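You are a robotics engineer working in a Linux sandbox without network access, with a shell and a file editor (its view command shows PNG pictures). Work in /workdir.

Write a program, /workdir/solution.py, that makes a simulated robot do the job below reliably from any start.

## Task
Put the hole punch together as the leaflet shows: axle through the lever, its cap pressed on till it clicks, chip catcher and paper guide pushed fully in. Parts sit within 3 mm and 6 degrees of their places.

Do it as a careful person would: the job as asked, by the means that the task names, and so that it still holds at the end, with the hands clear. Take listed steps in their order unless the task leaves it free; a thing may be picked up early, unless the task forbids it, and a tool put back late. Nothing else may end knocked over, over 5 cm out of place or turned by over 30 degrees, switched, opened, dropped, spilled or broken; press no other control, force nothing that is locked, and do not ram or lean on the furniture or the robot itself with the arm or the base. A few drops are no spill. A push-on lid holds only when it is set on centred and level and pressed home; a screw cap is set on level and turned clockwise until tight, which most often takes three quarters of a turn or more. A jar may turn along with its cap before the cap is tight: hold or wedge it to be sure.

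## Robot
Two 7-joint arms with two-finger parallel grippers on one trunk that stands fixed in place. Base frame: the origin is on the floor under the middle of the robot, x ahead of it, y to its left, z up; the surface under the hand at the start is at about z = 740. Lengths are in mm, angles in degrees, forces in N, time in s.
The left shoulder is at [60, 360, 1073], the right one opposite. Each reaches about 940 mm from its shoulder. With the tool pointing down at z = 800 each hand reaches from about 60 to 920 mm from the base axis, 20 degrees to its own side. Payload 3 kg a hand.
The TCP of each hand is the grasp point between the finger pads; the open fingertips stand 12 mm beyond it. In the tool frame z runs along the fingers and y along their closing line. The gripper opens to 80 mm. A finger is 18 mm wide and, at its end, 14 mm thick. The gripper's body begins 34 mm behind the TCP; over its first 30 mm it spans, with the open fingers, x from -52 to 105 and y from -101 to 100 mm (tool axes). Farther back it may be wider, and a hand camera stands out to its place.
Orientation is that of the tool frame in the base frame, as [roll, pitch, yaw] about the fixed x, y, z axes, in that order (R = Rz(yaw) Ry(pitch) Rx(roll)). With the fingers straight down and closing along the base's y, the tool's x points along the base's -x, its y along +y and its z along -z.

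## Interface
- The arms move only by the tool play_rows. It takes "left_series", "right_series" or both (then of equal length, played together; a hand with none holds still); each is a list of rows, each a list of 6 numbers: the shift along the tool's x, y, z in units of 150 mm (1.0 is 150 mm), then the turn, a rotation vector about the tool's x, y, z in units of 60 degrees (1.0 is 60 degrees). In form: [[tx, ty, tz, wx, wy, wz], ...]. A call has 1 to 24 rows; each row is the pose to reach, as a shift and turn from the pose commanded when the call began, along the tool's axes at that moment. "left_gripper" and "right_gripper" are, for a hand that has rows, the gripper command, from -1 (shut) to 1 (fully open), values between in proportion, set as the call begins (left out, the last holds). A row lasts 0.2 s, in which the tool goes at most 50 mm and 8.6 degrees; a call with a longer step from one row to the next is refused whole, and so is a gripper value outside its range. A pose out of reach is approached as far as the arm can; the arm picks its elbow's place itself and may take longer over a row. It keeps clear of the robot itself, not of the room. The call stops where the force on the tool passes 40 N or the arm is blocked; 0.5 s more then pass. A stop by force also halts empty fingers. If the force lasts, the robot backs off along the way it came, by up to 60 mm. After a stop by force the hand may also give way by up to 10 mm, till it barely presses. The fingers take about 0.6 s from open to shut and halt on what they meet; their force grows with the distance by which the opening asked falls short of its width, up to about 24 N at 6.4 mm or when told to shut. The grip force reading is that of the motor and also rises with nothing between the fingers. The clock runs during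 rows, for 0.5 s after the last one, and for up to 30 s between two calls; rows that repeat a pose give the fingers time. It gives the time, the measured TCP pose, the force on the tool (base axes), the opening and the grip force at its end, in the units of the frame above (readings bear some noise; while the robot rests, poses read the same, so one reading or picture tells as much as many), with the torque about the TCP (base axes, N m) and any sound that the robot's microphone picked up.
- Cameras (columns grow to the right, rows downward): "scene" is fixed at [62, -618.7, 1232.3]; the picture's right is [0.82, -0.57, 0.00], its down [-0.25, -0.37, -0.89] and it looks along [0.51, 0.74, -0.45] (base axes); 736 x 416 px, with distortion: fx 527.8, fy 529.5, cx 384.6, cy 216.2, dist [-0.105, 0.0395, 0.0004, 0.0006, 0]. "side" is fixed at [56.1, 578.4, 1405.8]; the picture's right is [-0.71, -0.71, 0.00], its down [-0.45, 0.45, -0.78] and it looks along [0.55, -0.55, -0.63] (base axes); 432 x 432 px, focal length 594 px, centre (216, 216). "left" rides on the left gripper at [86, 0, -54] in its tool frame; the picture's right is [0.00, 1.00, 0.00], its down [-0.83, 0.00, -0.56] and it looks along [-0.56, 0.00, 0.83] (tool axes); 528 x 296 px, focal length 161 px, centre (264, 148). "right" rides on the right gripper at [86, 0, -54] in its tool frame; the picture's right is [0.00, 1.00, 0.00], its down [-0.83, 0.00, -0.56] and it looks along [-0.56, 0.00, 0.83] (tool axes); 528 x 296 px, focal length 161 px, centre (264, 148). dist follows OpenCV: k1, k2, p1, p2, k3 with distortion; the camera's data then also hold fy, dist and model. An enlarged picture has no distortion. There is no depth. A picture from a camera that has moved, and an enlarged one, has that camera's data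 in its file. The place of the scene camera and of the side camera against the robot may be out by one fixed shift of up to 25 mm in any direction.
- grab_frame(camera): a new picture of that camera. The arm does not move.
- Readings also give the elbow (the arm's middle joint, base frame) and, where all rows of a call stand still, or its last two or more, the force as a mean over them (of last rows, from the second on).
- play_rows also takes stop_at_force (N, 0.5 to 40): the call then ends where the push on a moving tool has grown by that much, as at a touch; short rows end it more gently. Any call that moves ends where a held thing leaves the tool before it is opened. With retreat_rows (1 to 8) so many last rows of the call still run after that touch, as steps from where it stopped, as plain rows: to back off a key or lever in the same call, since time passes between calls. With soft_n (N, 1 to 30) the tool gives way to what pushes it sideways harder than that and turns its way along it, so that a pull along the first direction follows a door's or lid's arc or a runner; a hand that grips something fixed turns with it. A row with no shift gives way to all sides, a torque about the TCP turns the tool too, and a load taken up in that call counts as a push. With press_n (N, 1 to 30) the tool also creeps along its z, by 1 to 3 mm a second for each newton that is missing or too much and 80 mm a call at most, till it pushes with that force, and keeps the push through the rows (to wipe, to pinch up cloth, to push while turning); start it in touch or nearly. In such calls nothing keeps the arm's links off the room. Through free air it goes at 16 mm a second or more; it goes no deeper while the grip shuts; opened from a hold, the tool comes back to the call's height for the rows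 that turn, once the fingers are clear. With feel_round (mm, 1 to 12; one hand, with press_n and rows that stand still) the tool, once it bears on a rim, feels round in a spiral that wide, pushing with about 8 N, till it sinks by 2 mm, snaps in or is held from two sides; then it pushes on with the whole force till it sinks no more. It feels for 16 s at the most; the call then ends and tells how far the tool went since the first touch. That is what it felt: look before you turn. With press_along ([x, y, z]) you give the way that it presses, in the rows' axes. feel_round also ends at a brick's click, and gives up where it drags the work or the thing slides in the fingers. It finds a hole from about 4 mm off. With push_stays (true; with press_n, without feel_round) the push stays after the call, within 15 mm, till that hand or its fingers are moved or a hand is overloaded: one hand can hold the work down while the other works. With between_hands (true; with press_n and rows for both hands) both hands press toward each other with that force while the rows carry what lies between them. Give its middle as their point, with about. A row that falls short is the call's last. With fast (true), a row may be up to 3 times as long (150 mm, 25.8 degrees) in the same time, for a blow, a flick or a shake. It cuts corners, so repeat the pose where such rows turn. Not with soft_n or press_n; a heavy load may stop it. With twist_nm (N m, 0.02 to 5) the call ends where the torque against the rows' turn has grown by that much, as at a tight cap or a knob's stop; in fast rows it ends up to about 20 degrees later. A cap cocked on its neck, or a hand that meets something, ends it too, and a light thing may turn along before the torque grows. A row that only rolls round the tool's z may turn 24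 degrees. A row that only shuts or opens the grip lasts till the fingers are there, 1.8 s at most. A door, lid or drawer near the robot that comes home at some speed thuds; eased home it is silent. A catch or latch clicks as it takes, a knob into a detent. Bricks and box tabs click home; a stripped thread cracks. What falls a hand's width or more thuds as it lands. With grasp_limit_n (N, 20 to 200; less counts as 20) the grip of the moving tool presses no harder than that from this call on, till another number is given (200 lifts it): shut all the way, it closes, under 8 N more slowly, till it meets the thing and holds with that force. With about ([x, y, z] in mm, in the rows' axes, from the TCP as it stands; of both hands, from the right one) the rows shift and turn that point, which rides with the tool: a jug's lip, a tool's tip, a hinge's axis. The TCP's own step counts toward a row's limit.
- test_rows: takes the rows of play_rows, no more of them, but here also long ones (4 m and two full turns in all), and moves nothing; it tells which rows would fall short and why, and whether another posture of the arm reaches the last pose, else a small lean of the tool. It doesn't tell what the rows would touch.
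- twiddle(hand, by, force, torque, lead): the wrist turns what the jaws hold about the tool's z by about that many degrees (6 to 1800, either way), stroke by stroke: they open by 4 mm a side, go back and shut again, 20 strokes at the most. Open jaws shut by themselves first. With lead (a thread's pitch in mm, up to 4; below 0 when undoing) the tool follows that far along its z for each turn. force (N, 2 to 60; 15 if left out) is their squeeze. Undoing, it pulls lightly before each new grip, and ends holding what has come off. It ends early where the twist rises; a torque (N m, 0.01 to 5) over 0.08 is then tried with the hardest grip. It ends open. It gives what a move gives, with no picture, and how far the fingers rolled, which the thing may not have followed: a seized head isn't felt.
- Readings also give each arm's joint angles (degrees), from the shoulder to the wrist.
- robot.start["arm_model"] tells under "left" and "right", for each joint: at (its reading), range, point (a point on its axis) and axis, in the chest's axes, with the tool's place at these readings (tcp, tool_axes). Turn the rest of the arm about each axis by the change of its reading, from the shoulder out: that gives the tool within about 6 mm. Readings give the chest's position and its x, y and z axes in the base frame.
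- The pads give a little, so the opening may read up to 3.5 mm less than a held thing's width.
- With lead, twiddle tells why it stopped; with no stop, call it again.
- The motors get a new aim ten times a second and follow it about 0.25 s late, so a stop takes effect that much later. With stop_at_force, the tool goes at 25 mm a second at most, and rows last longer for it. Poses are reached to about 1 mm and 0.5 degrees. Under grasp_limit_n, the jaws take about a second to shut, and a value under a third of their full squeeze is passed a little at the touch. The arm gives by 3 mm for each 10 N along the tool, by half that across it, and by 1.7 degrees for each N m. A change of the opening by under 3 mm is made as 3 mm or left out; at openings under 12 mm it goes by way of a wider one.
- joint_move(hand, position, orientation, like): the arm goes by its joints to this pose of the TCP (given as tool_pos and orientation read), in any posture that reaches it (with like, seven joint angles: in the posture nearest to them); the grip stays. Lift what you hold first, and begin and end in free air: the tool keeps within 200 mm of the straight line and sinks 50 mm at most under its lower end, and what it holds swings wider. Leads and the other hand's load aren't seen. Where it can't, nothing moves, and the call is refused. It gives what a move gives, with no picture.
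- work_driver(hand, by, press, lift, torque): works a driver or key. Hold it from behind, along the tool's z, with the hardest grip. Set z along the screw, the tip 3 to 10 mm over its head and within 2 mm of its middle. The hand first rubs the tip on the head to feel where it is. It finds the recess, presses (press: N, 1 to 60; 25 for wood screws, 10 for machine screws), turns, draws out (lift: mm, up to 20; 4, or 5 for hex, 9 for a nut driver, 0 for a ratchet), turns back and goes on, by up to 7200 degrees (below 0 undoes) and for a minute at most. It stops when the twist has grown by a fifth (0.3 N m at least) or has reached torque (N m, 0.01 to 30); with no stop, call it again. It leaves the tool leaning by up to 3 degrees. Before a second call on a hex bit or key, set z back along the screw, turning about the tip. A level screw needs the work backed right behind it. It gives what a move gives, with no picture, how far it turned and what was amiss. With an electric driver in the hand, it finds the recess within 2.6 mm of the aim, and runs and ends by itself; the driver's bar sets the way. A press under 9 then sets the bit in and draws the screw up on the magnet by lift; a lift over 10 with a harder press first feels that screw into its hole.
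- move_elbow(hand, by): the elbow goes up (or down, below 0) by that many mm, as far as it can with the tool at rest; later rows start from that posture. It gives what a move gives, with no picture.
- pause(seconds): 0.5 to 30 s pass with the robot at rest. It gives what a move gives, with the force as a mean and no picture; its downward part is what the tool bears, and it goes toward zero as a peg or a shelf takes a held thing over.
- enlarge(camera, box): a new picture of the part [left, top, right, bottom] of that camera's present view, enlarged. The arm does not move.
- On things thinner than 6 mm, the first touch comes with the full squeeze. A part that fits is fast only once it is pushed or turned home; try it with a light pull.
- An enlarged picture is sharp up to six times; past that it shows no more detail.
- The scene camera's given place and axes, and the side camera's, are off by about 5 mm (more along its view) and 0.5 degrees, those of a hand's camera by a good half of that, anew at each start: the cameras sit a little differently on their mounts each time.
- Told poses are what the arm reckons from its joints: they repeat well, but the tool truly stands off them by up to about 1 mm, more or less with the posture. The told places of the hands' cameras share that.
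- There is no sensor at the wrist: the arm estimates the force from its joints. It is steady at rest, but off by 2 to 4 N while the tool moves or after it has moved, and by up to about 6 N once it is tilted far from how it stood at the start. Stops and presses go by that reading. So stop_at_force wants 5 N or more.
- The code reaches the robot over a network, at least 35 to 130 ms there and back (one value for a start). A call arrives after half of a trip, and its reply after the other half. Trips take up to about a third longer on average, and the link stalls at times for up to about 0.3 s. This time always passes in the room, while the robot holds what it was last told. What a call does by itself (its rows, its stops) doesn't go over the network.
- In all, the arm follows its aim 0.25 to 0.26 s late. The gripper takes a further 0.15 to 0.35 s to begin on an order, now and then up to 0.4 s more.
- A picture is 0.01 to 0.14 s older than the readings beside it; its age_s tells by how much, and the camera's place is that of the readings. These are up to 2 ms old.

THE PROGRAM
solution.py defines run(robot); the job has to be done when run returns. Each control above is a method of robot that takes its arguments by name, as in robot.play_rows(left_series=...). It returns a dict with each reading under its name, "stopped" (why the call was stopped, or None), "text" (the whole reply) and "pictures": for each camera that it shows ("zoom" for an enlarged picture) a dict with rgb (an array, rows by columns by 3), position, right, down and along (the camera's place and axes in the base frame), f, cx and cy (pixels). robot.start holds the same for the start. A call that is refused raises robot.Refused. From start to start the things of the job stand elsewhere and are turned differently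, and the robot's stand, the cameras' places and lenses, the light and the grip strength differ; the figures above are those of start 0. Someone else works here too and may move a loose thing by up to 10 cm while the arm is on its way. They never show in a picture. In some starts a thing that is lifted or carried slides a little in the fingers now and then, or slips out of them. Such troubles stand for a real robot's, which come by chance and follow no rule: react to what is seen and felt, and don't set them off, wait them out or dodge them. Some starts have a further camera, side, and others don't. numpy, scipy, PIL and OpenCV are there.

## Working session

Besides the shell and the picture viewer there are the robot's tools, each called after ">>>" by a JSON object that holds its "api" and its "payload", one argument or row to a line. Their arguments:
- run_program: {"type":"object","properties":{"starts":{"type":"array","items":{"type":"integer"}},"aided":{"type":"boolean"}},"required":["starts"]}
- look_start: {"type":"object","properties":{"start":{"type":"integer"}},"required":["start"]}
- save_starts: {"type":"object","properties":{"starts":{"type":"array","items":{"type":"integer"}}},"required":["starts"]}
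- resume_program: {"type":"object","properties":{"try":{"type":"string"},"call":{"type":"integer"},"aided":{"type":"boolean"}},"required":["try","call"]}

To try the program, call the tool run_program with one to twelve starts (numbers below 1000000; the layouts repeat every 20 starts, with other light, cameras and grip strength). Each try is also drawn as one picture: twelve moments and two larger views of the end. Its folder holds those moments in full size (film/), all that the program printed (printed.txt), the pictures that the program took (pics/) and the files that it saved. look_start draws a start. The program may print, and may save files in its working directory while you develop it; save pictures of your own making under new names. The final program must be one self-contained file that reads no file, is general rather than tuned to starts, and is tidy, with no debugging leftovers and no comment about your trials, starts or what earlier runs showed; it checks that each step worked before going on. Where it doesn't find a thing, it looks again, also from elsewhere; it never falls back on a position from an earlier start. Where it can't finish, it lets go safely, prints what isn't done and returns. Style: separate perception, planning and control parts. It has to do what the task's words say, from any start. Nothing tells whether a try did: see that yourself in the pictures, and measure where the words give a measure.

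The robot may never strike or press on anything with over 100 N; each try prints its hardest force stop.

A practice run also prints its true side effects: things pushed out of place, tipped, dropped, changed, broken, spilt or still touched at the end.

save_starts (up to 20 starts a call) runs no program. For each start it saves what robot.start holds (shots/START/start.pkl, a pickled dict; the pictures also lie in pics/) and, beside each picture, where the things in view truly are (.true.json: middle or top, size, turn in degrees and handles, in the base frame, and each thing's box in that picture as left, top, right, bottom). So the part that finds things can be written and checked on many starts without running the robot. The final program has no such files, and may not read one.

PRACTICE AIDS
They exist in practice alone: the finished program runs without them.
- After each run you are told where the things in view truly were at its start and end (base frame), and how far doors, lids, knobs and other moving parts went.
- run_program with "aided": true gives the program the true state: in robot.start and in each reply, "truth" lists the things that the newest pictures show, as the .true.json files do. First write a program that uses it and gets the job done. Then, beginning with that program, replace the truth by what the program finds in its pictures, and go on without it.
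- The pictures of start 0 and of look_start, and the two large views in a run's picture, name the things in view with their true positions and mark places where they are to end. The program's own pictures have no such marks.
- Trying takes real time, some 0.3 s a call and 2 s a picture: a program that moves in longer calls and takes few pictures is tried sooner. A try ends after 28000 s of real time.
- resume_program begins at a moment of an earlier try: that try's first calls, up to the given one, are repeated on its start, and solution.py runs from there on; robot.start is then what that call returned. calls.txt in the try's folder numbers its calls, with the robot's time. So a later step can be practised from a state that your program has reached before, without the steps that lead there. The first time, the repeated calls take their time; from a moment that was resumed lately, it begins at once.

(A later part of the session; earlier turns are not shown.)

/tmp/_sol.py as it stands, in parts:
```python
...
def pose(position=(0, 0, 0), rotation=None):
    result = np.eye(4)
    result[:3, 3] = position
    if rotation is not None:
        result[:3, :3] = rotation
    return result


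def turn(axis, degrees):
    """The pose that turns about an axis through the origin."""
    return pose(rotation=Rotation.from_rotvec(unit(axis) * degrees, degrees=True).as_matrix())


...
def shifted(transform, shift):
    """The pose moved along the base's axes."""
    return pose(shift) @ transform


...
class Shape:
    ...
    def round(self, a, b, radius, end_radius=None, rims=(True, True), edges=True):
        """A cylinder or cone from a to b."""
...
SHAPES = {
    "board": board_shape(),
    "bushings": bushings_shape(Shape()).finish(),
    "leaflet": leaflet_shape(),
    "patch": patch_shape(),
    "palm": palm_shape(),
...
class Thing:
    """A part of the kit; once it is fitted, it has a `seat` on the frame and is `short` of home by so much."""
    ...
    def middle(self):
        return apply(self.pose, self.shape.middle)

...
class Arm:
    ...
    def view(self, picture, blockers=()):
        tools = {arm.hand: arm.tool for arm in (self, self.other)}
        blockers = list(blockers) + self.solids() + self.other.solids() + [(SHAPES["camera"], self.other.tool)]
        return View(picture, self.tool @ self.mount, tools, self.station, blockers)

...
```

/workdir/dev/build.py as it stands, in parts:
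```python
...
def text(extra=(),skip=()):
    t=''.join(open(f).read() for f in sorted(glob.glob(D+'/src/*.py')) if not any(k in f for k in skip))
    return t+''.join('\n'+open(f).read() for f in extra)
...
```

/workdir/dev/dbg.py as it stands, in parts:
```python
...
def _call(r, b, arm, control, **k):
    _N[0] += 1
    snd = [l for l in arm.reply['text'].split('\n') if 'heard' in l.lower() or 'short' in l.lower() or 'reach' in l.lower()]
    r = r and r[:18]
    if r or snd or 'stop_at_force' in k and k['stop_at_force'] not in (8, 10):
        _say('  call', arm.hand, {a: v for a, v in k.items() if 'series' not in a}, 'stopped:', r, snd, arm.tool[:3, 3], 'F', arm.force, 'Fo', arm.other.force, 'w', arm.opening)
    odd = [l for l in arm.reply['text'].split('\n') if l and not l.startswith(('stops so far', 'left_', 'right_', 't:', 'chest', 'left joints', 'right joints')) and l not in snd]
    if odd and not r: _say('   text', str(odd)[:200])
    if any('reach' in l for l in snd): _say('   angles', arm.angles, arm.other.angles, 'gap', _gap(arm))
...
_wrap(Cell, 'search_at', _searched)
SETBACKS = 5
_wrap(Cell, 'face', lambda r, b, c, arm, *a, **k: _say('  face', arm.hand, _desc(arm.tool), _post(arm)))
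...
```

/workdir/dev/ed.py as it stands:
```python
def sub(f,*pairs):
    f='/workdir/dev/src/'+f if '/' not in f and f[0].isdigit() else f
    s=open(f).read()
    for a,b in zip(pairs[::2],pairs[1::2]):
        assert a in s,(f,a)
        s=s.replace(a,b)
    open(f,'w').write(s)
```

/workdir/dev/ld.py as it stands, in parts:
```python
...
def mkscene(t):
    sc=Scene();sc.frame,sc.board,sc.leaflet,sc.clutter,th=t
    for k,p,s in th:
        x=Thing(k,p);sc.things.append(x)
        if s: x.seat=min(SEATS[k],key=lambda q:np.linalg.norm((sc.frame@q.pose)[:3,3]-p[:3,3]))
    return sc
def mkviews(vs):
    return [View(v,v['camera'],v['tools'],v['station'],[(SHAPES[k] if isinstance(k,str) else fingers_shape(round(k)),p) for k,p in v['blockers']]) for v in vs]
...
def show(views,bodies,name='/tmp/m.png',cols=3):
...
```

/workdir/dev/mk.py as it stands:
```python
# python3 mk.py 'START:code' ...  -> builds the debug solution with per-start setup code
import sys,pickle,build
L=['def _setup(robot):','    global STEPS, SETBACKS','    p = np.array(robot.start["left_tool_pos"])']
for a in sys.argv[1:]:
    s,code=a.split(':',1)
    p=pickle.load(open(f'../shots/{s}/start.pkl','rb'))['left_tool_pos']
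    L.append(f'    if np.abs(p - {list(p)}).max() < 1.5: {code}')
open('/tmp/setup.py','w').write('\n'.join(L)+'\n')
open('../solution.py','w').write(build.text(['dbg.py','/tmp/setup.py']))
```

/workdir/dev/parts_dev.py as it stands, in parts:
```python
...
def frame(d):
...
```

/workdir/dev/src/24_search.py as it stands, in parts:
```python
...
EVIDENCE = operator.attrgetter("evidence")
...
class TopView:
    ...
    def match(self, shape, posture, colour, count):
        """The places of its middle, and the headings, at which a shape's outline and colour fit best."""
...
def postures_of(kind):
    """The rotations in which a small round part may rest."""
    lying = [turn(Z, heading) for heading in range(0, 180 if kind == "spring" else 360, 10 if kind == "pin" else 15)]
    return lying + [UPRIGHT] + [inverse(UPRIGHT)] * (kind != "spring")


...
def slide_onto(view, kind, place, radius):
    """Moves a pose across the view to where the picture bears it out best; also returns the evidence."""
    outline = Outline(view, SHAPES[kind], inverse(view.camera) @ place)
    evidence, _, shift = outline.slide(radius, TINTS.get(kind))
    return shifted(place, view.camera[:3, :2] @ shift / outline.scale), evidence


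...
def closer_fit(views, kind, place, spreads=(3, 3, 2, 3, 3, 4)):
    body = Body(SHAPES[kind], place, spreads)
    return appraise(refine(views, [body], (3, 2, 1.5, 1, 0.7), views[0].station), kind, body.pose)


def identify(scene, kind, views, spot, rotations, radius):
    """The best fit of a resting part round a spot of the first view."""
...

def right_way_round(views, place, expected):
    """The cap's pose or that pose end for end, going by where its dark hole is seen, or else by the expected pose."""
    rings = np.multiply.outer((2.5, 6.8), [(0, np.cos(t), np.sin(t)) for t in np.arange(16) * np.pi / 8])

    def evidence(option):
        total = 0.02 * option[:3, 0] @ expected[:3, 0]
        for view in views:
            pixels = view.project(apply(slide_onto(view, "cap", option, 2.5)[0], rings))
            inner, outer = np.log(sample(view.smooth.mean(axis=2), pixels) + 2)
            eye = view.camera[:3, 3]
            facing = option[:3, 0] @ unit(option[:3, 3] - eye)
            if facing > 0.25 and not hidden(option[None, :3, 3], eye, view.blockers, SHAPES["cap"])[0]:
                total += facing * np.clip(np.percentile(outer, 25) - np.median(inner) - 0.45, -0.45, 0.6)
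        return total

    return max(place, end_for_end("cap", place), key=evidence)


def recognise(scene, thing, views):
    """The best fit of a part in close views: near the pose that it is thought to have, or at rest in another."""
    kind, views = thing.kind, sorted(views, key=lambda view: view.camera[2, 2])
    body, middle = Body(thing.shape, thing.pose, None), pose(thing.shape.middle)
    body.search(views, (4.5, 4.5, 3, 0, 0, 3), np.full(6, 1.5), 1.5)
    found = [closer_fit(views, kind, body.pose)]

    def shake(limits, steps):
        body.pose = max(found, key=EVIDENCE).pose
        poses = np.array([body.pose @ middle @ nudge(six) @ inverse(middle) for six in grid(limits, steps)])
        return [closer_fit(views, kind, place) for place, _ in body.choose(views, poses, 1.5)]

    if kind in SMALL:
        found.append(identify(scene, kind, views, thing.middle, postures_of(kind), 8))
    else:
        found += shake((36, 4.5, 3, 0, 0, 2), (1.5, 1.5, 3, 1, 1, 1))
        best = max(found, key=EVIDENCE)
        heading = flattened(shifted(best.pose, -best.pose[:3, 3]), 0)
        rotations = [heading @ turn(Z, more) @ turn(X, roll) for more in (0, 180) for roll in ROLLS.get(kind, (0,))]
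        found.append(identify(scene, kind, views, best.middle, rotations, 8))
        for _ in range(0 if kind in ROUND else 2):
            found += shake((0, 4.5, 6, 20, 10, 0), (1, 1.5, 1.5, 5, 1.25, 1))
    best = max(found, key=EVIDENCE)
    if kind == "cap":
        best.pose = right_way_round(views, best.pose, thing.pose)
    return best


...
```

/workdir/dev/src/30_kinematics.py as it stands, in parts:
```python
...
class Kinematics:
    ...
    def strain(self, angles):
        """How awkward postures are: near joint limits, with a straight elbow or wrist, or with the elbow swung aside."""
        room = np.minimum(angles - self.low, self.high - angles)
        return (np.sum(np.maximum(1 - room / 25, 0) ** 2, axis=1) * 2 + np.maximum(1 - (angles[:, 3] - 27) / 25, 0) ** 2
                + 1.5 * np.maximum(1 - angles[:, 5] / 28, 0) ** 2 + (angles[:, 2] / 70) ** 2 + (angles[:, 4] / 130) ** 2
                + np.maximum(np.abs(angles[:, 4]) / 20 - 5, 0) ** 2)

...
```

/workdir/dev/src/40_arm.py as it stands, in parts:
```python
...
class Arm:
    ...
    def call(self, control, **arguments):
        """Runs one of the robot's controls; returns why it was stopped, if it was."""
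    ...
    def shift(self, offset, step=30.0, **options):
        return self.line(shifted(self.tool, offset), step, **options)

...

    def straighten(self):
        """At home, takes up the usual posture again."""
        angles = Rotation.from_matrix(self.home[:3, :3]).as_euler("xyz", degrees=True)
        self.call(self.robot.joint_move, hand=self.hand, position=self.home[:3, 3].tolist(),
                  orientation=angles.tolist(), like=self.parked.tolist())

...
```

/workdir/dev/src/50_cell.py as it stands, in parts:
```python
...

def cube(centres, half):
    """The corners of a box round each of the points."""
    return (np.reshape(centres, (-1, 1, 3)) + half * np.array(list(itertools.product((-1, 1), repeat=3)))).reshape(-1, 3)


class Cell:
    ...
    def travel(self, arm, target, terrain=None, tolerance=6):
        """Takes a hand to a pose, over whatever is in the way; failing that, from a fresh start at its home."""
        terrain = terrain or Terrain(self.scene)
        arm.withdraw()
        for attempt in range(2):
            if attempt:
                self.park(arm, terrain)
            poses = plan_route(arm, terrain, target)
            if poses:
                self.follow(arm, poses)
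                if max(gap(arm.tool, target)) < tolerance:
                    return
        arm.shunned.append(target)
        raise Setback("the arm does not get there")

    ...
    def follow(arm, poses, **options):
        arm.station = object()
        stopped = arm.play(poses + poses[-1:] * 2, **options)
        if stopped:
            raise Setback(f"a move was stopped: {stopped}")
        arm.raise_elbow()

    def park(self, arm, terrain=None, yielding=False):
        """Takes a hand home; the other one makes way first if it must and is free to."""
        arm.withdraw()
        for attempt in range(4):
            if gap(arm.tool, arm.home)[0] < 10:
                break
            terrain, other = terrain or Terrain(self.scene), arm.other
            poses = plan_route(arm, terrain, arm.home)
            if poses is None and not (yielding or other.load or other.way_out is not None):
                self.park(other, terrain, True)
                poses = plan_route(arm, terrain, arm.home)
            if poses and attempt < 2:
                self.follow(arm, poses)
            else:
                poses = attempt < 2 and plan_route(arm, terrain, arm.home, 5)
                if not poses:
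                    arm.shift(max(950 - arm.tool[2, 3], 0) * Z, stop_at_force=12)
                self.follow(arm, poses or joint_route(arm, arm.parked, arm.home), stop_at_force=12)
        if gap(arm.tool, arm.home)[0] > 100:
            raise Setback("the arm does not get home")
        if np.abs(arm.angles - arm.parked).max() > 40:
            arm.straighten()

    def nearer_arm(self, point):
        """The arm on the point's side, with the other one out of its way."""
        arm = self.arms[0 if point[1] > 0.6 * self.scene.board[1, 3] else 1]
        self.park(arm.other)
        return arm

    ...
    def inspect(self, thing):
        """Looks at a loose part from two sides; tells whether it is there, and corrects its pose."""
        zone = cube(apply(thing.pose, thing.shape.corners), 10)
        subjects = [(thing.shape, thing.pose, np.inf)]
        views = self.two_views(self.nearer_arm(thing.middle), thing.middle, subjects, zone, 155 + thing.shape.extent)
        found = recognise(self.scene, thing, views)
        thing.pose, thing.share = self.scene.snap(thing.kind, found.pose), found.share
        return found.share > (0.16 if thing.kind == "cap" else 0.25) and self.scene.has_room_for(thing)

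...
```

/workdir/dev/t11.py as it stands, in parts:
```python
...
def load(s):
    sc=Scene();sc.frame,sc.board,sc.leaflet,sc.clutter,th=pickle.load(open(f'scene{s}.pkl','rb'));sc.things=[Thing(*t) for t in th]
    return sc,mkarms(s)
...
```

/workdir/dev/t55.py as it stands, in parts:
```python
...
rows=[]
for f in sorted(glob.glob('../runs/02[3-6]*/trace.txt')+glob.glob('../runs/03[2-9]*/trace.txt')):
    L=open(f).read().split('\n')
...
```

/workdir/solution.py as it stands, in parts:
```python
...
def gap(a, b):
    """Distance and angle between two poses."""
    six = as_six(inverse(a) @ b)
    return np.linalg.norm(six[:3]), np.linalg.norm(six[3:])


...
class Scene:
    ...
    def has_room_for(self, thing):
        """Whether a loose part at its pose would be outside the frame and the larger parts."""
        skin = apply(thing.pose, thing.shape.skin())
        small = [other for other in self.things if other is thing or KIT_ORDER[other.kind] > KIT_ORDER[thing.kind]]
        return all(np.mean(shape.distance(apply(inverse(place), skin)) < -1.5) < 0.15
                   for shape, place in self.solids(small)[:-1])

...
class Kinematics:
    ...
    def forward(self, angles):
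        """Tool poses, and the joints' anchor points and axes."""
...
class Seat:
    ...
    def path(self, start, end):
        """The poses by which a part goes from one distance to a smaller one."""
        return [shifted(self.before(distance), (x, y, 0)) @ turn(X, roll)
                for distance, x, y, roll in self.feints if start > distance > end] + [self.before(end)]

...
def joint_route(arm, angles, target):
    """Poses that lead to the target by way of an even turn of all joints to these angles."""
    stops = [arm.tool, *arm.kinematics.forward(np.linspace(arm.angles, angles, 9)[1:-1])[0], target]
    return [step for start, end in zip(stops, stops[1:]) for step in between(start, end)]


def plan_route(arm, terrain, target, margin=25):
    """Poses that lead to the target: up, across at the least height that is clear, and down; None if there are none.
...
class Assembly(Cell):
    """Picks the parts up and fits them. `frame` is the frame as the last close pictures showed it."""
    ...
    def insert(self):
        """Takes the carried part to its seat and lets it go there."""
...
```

```bash
cd /workdir/dev; python3 - <<'EOF'
from ed import sub
sub('24_search.py','''def right_way_round(''','''def at_any_slant(views, kind, middle):
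    """The best fit of a small part that leans on something, round a point that two views show."""
    across_views, tries = np.vstack([view.camera[:3, :2].T for view in views]), []
    for heading, pitch in itertools.product(range(0, 360, 15), range(-60, 61, 15)):
        place = pose(middle) @ turn(Z, heading) @ turn(Y, pitch) @ pose(-SHAPES[kind].middle)
        slides = [(slide_onto(view, kind, place, 10)[0] - place)[:3, 3] @ view.camera[:3, :2] for view in views]
        place = shifted(place, np.linalg.lstsq(across_views, np.concatenate(slides), rcond=0.1)[0])
        tries.append((sum(slide_onto(view, kind, place, 2.5)[1] for view in views), place))
    tries.sort(key=lambda item: -item[0])
    return max((closer_fit(views, kind, place, (3, 3, 3, 8, 8, 8)) for _, place in tries[:4]), key=EVIDENCE)


def right_way_round(''','''        found.append(identify(scene, kind, views, thing.middle, postures_of(kind), 8))
''','''        found.append(identify(scene, kind, views, thing.middle, postures_of(kind), 8))
        if max(found, key=EVIDENCE).share < 0.3:
            found.append(at_any_slant(views, kind, thing.middle))
            found[-1].evidence *= 0.6
''')
EOF
cat > t57.py <<'EOF'
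# replay weak close looks at small parts
from ld import *
import time,re,sys
for run in sorted(glob.glob('../runs/02[3-6]*')+glob.glob('../runs/03[2-9]*')):
    for l in open(run+'/trace.txt'):
        m=re.match(r'\[(\d+)\|\d+\] inspect (spring|pin|cap) (\w+) (\[.*?\]).*share ([\d.]+)',l)
        if not m or float(m[5])>=0.3 or float(m[5])<0.08: continue
        d=pickle.load(open(run+'/v%03d_inspect.pkl'%int(m[1]),'rb'));vs=mkviews(d['views']);sc=mkscene(d['scene']);t=time.time()
        th=Thing(d['part'],d['before']);r=recognise(sc,th,vs);a=at_any_slant(sorted(vs,key=lambda v:v.camera[2,2]),th.kind,th.middle)
        print(run[-12:].replace('_start',':'),m[1],m[2],m[3],m[5],'now %.2f'%r.share,r.middle.round(),r.pose[:3,0].round(2),'slant %.2f'%a.share,'e %.0f %.0f'%(r.evidence,a.evidence),'%.0fs'%(time.time()-t),flush=True)
EOF
export OMP_NUM_THREADS=1 OPENBLAS_NUM_THREADS=1; timeout 570 python3 t57.py
```

```text
025:138 113 spring False 0.10 now 0.06 [694. 369. 749.] [-0.35 -0.61 -0.71] slant 0.06 e -19 -32 25s
025:138 137 spring False 0.14 now 0.23 [696. -54. 794.] [ 0.18 -0.68  0.71] slant 0.23 e 3 5 21s
025:138 224 spring False 0.10 now 0.07 [694. 369. 750.] [0.36 0.33 0.87] slant 0.07 e -17 -28 23s
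025:138 264 spring False 0.20 now 0.22 [665. -56. 794.] [-0.49  0.12 -0.86] slant 0.22 e 3 4 18s
025:138 504 spring False 0.16 now 0.25 [665. -55. 793.] [ 0.61 -0.35  0.71] slant 0.25 e 6 10 19s
025:138 580 spring False 0.11 now 0.12 [ 668. -525.  748.] [ 0.01  0.97 -0.24] slant 0.12 e -11 -19 20s
026:146 93 spring True 0.29 now 0.29 [796. 129. 747.] [1.   0.01 0.  ] slant 0.31 e 24 27 21s
026:147 96 spring True 0.29 now 0.29 [506.  94. 750.] [1. 0. 0.] slant 0.32 e 23 30 18s
026:153 95 spring True 0.26 now 0.26 [552.  56. 747.] [ 1. -0.  0.] slant 0.29 e 15 25 18s
026:153 139 spring True 0.26 now 0.26 [557.  55. 750.] [ 1.   -0.03 -0.  ] slant 0.26 e 15 16 20s
032:161 438 cap True 0.27 now 0.27 [ 629. -219.  761.] [-0.   1.  -0.1] slant 0.25 e 23 20 10s
032:166 173 spring True 0.26 now 0.26 [813.  72. 747.] [1.   0.01 0.  ] slant 0.26 e 14 14 26s
032:166 256 spring False 0.24 now 0.27 [814.  70. 748.] [0.86 0.02 0.51] slant 0.27 e 11 19 23s
032:166 276 spring False 0.22 now 0.30 [694. 175. 794.] [-0.48  0.13 -0.87] slant 0.30 e 9 16 21s
032:166 382 spring False 0.12 now 0.13 [259. 374. 749.] [-0.27 -0.4  -0.87] slant 0.13 e -9 -14 18s
032:166 394 spring False 0.08 now 0.10 [ 233. -112.  747.] [-0.5  -0.46 -0.73] slant 0.10 e -13 -21 17s
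032:166 440 spring True 0.26 now 0.26 [812.  71. 748.] [1. 0. 0.] slant 0.28 e 15 21 22s
032:174 269 pin False 0.21 now 0.43 [547. 106. 766.] [ 0.71 -0.07  0.7 ] slant 0.43 e 67 112 13s
032:174 455 pin False 0.23 now 0.36 [547. 106. 766.] [ 0.68 -0.07  0.73] slant 0.36 e 41 68 13s
032:174 640 pin False 0.20 now 0.46 [547. 107. 766.] [ 0.71 -0.07  0.7 ] slant 0.46 e 76 127 14s
032:174 827 pin False 0.22 now 0.46 [547. 106. 766.] [ 0.71 -0.07  0.7 ] slant 0.46 e 79 132 14s
```

```bash
cd /workdir/dev; python3 - <<'EOF'
from ed import sub
sub('24_search.py','''        if max(found, key=EVIDENCE).share < 0.3:
            found.append(at_any_slant(views, kind, thing.middle))
            found[-1].evidence *= 0.6
''','''        if kind == "pin" and max(found, key=EVIDENCE).share < 0.33:
            found.append(at_any_slant(views, kind, thing.middle))
''','"""The best fit of a small part that leans','"""The best fit of a part that leans')
sub('50_cell.py','''        return found.share > (0.16 if thing.kind == "cap" else 0.25) and self.scene.has_room_for(thing)''',
'''        faint = thing.kind in FAINT and thing.middle[2] < self.scene.frame[2, 3] + 40
        return found.share > (FAINT[thing.kind] if faint else 0.25) and self.scene.has_room_for(thing)''',
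'''def cube(centres, half):''','''FAINT = {"cap": 0.16, "spring": 0.2}
CLEAR_HEIGHT = 1060


def cube(centres, half):''',
'''                if max(gap(arm.tool, target)) < tolerance:
''','''                if max(gap(arm.tool, target)) < tolerance and not arm.is_cramped():
''',
'''            if poses and attempt < 2:
                self.follow(arm, poses)
            else:
                poses = attempt < 2 and plan_route(arm, terrain, arm.home, 5)
                if not poses:
                    arm.shift(max(950 - arm.tool[2, 3], 0) * Z, stop_at_force=12)
                self.follow(arm, poses or joint_route(arm, arm.parked, arm.home), stop_at_force=12)
''','''            if poses and attempt < 2:
                self.follow(arm, poses)
            else:
                self.grope_home(arm, terrain, attempt)
''','''    def nearer_arm(self, point):''','''    def grope_home(self, arm, terrain, attempt):
        """Heads home when there is no roomy way: by a tight one, by an even turn of all joints, or from high up."""
        poses = attempt < 2 and plan_route(arm, terrain, arm.home, 5)
        if not poses:
            arm.shift(max((CLEAR_HEIGHT if attempt else 950) - arm.tool[2, 3], 0) * Z, stop_at_force=12)
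        if not poses and attempt and arm.tool[2, 3] > CLEAR_HEIGHT - 30:
            arm.straighten()
        else:
            self.follow(arm, poses or joint_route(arm, arm.parked, arm.home), stop_at_force=12)

    def nearer_arm(self, point):''')
sub('40_arm.py','''        """At home, takes up the usual posture again."""
''','''        """Goes home by its joints and takes up the usual posture again."""
        self.station = object()
''','''    def straighten(self):''','''    def is_cramped(self):
        """Whether the wrist has flipped over and is at the end of its range."""
        return self.angles[5] < self.kinematics.low[5] + 10

    def straighten(self):''')
sub('30_kinematics.py','np.maximum(np.abs(angles[:, 4]) / 20 - 5, 0) ** 2','np.maximum(np.abs(angles[:, 4]) - 92, 0) ** 2 / 280')
sub('dbg.py','SETBACKS = 5','SETBACKS = 9',"'chest', 'left joints'","'chest', 'hardest', 'left joints'")
EOF
python3 - <<'EOF'
import pickle,glob
st=pickle.load(open('/workdir/shots/0/start.pkl','rb'));print(st['arm_model']['left']['range'])
EOF
sed -n '488,497p' ../runs/032_start176/calls.txt
cat > /tmp/jm.py <<'EOF'
def run(robot):
    st = pickle.loads(_ST); robot.start.update(st)
    c = Assembly(robot); a = c.arms[1]
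    print(a.tool[:3,3], a.angles, a.is_cramped())
    a.straighten(); print(a.tool[:3,3], a.angles, a.opening, a.reply['text'][:300])
EOF
python3 - <<'EOF'
import pickle,glob,sys
sys.path.insert(0,'/workdir/dev');import build
c=pickle.load(open(sorted(glob.glob('/workdir/runs/032_start176/c*.pkl'))[0],'rb'))
open('/tmp/jm0.py','w').write('import pickle\n_ST=%r\n'%pickle.dumps(c['start']))
open('/workdir/solution.py','w').write(build.text(['/tmp/jm0.py','/tmp/jm.py']))
EOF
```

```text
[[-164.0, 164.0], [-99.0, 99.0], [-164.0, 164.0], [6.0, 174.0], [-164.0, 164.0], [-33.0, 179.0], [-209.0, 119.0]]
488 876.6 s play_rows
489 879.5 s play_rows
490 884.5 s play_rows
491 900.5 s play_rows
492 901.5 s move_elbow
493 902.5 s move_elbow
494 903.5 s move_elbow
495 905.9 s play_rows
496 913.2 s play_rows
497 914.2 s move_elbow
```

>>> {"api": "resume_program", "payload": {
  "try": "032_start176",
  "call": 494
}}

```text
start 176: the program crashed; ended at 904 s after 1 calls; force stops 0; side effects: hp drawer is still touched; picture: runs/033_start176/film.png
truly, at the start (base frame, mm): return spring middle [577.0, 119.0, 758.0], turned 161.0 degrees; punch pin middle [567.0, 159.0, 754.0], turned 93.0 degrees; return spring middle [615.0, 165.0, 758.0], turned -81.0 degrees; punch pin middle [661.0, -149.0, 754.0], turned 128.0 degrees; punch lever middle [718.0, 218.0, 771.0], turned -21.0 degrees; lever axle middle [754.0, -141.0, 766.0], turned -180.0 degrees; chip catcher middle [533.0, -277.0, 758.0], turned 146.0 degrees; paper guide middle [533.0, 299.0, 762.0], turned 103.0 degrees; axle cap middle [629.0, -219.0, 761.0], turned 146.0 degrees; teal t-shirt middle [612.0, 477.0, 784.0], its own corners (two of the hem, then the upper outer ends) [[620.0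, 383.0, 743.0], [594.0, 487.0, 742.0], [741.0, 397.0, 752.0], [553.0, 408.0, 741.0]], the middle of its top edge [644.0, 587.0, 744.0], 12% lying open; punch frame middle [680.0, 35.0, 795.0], turned -90.0 degrees; punch kit board middle [650.0, 35.0, 754.0], turned -90.0 degrees
truly, at the end (base frame, mm): return spring middle [698.0, -4.0, 803.0], turned -39.0 degrees; punch pin middle [697.0, -3.0, 798.0], turned 113.0 degrees; return spring middle [697.0, 76.0, 803.0], turned -114.0 degrees; punch pin middle [696.0, 76.0, 798.0], turned 65.0 degrees; punch lever middle [675.0, 37.0, 837.0], turned -89.0 degrees; lever axle middle [738.0, 35.0, 826.0], turned -179.0 degrees; chip catcher middle [737.0, -265.0, 1116.0], turned -139.0 degrees; paper guide middle [533.0, 299.0, 762.0], turned 103.0 degrees; axle cap middle [737.0, 108.0, 826.0], turned -179.0 degrees; teal t-shirt middle [612.0, 477.0, 784.0], its own corners (two of the hem, then the upper outer ends) [[620.0, 383.0, 743.0], [594.0, 487.0, 742.0], [741.0, 397.0, 752.0], [553.0, 408.0, 741.0]], the middle of its top edge [644.0, 587.0, 744.0], 12% lying open; punch frame middle [682.0, 36.0, 795.0], turned -89.0 degrees
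[ 704.8 -291.9 1080.1] [ -52.8   45.7   74.5   88.1  156.8  -32.7 -208.9] True
Traceback (most recent call last):
  File "solution.py", line 1962, in call
    self.reply = control(**arguments)
                 ~~~~~~~^^^^^^^^^^^^^
Refused: it found no way there; nothing moved

The above exception was the direct cause of the following exception:

Traceback (most recent call last):
  File "solution.py", line 2680, in run
    a.straighten(); print(a.tool[:3,3], a.angles, a.opening, a.reply['text'][:300])
    ~~~~~~~~~~~~^^
  File "solution.py", line 2037, in straighten
    self.call(self.robot.joint_move, hand=self.hand, position=self.home[:3, 3].tolist(),
    ~~~~~~~~~^^^^^^^^^^^^^^^^^^^^^^^^^^^^^^^^^^^^^^^^^^^^^^^^^^^^^^^^^^^^^^^^^^^^^^^^^^^
  File "solution.py", line 1964, in call
    raise Setback(f"a move was refused: {refusal}") from refusal
<run_path>.Setback: a move was refused: it found no way there; nothing moved
```

```bash
cd /workdir/dev; python3 - <<'EOF'
from ed import sub
sub('40_arm.py','''        """Goes home by its joints and takes up the usual posture again."""
        self.station = object()
        angles = Rotation.from_matrix(self.home[:3, :3]).as_euler("xyz", degrees=True)
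        self.call(self.robot.joint_move, hand=self.hand, position=self.home[:3, 3].tolist(),
                  orientation=angles.tolist(), like=self.parked.tolist())
''','''        """Goes home and takes up the usual posture again, by an even turn of all joints."""
        self.station = object()
        postures = np.linspace(self.angles, self.parked, 2 if gap(self.tool, self.home)[0] < 100 else 7)[1:]
        for posture, tool in zip(postures, self.kinematics.forward(postures)[0]):
            self.call(self.robot.joint_move, hand=self.hand, position=tool[:3, 3].tolist(), like=posture.tolist(),
                      orientation=Rotation.from_matrix(tool[:3, :3]).as_euler("xyz", degrees=True).tolist())
''')
import pickle,glob,sys,build
open('/tmp/jm.py','w').write('''
def run(robot):
    st = pickle.loads(_ST); robot.start.update(st)
    c = Assembly(robot); a = c.arms[1]
    f = a.call
    def g(*x, **k):
        r = f(*x, **k); print(r, a.tool[:3,3], a.tool[:3,2].round(2), a.angles, a.opening); return r
    a.call = g
    a.straighten()
''')
open('/workdir/solution.py','w').write(build.text(['/tmp/jm0.py','/tmp/jm.py']))
EOF
```

```text
(no output)
```

>>> {"api": "resume_program", "payload": {
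  "try": "032_start176",
  "call": 494
}}

```text
start 176: the program ran to its end; ended at 913 s after 6 calls; force stops 0; side effects: hp drawer is still touched; picture: runs/034_start176/film.png
truly, at the start (base frame, mm): return spring middle [577.0, 119.0, 758.0], turned 161.0 degrees; punch pin middle [567.0, 159.0, 754.0], turned 93.0 degrees; return spring middle [615.0, 165.0, 758.0], turned -81.0 degrees; punch pin middle [661.0, -149.0, 754.0], turned 128.0 degrees; punch lever middle [718.0, 218.0, 771.0], turned -21.0 degrees; lever axle middle [754.0, -141.0, 766.0], turned -180.0 degrees; chip catcher middle [533.0, -277.0, 758.0], turned 146.0 degrees; paper guide middle [533.0, 299.0, 762.0], turned 103.0 degrees; axle cap middle [629.0, -219.0, 761.0], turned 146.0 degrees; teal t-shirt middle [612.0, 477.0, 784.0], its own corners (two of the hem, then the upper outer ends) [[620.0, 383.0, 743.0], [594.0, 487.0, 742.0], [741.0, 397.0, 752.0], [553.0, 408.0, 741.0]], the middle of its top edge [644.0, 587.0, 744.0], 12% lying open; punch frame middle [680.0, 35.0, 795.0], turned -90.0 degrees; punch kit board middle [650.0, 35.0, 754.0], turned -90.0 degrees
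truly, at the end (base frame, mm): return spring middle [698.0, -4.0, 803.0], turned -39.0 degrees; punch pin middle [697.0, -3.0, 798.0], turned 113.0 degrees; return spring middle [697.0, 76.0, 803.0], turned -114.0 degrees; punch pin middle [696.0, 76.0, 798.0], turned 65.0 degrees; punch lever middle [675.0, 37.0, 837.0], turned -89.0 degrees; lever axle middle [738.0, 35.0, 826.0], turned -179.0 degrees; chip catcher middle [476.0, -418.0, 1077.0], turned -155.0 degrees; paper guide middle [533.0, 299.0, 762.0], turned 103.0 degrees; axle cap middle [737.0, 108.0, 826.0], turned -179.0 degrees; teal t-shirt middle [612.0, 477.0, 784.0], its own corners (two of the hem, then the upper outer ends) [[620.0, 383.0, 743.0], [594.0, 487.0, 742.0], [741.0, 397.0, 752.0], [553.0, 408.0, 741.0]], the middle of its top edge [644.0, 587.0, 744.0], 12% lying open
None [ 756.9 -328.8 1061.6] [ 0.79  0.27 -0.55] [ -45.6   34.1   62.2   96.1  129.8  -14.  -179.5] 30.4
None [ 779.5 -323.  1101.1] [ 0.83  0.35 -0.43] [ -35.5   21.5   46.5  104.4  102.2    5.7 -148.5] 30.4
None [ 749.9 -290.5 1126.5] [ 0.68  0.52 -0.51] [ -31.2   11.2   37.9  112.4   75.    23.2 -120.3] 30.4
None [ 671.1 -288.6 1117.2] [ 0.4   0.5  -0.77] [-31.3  -0.4  33.  120.6  47.2  41.8 -90.5] 30.4
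None [ 560.  -343.8 1099. ] [ 0.08  0.24 -0.97] [-16.8 -11.6  13.5 128.4  19.6  60.6 -61.1] 30.4
None [ 430.  -439.7 1099.6] [-0.23 -0.11 -0.97] [ -9.9 -23.3   1.7 136.7  -7.8  79.1 -31.4] 30.4
```

```bash
cd /workdir/dev; python3 - <<'EOF'
from ed import sub
sub('40_arm.py','''        """Goes home and takes up the usual posture again, by an even turn of all joints."""
        self.station = object()
        postures = np.linspace(self.angles, self.parked, 2 if gap(self.tool, self.home)[0] < 100 else 7)[1:]
        for posture, tool in zip(postures, self.kinematics.forward(postures)[0]):
            self.call(self.robot.joint_move, hand=self.hand, position=tool[:3, 3].tolist(), like=posture.tolist(),
                      orientation=Rotation.from_matrix(tool[:3, :3]).as_euler("xyz", degrees=True).tolist())
''','''        """Goes home by its joints and takes up the usual posture again; if that is refused, it tries in short legs."""
        self.station = object()
        for legs in (1, 6):
            postures = np.linspace(self.angles, self.parked, legs + 1)[1:]
            with contextlib.suppress(Setback):
                for posture, tool in zip(postures, self.kinematics.forward(postures)[0]):
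                    self.call(self.robot.joint_move, hand=self.hand, position=tool[:3, 3].tolist(), like=posture.tolist(),
                              orientation=Rotation.from_matrix(tool[:3, :3]).as_euler("xyz", degrees=True).tolist())
                return
''')
EOF
export OMP_NUM_THREADS=1 OPENBLAS_NUM_THREADS=1; timeout 500 python3 mock.py 35 2>&1 | tail -3; python3 mk.py
```

```text
[442|81]   touch right [586  59 764] lean50@90 yaw-90 [0. 0. 0.] q[-15  67  53 110  20   6  78] d[ 27 -57  34] gap 174
[444|81]   fed True [-43.4  44.5   4.4]
```

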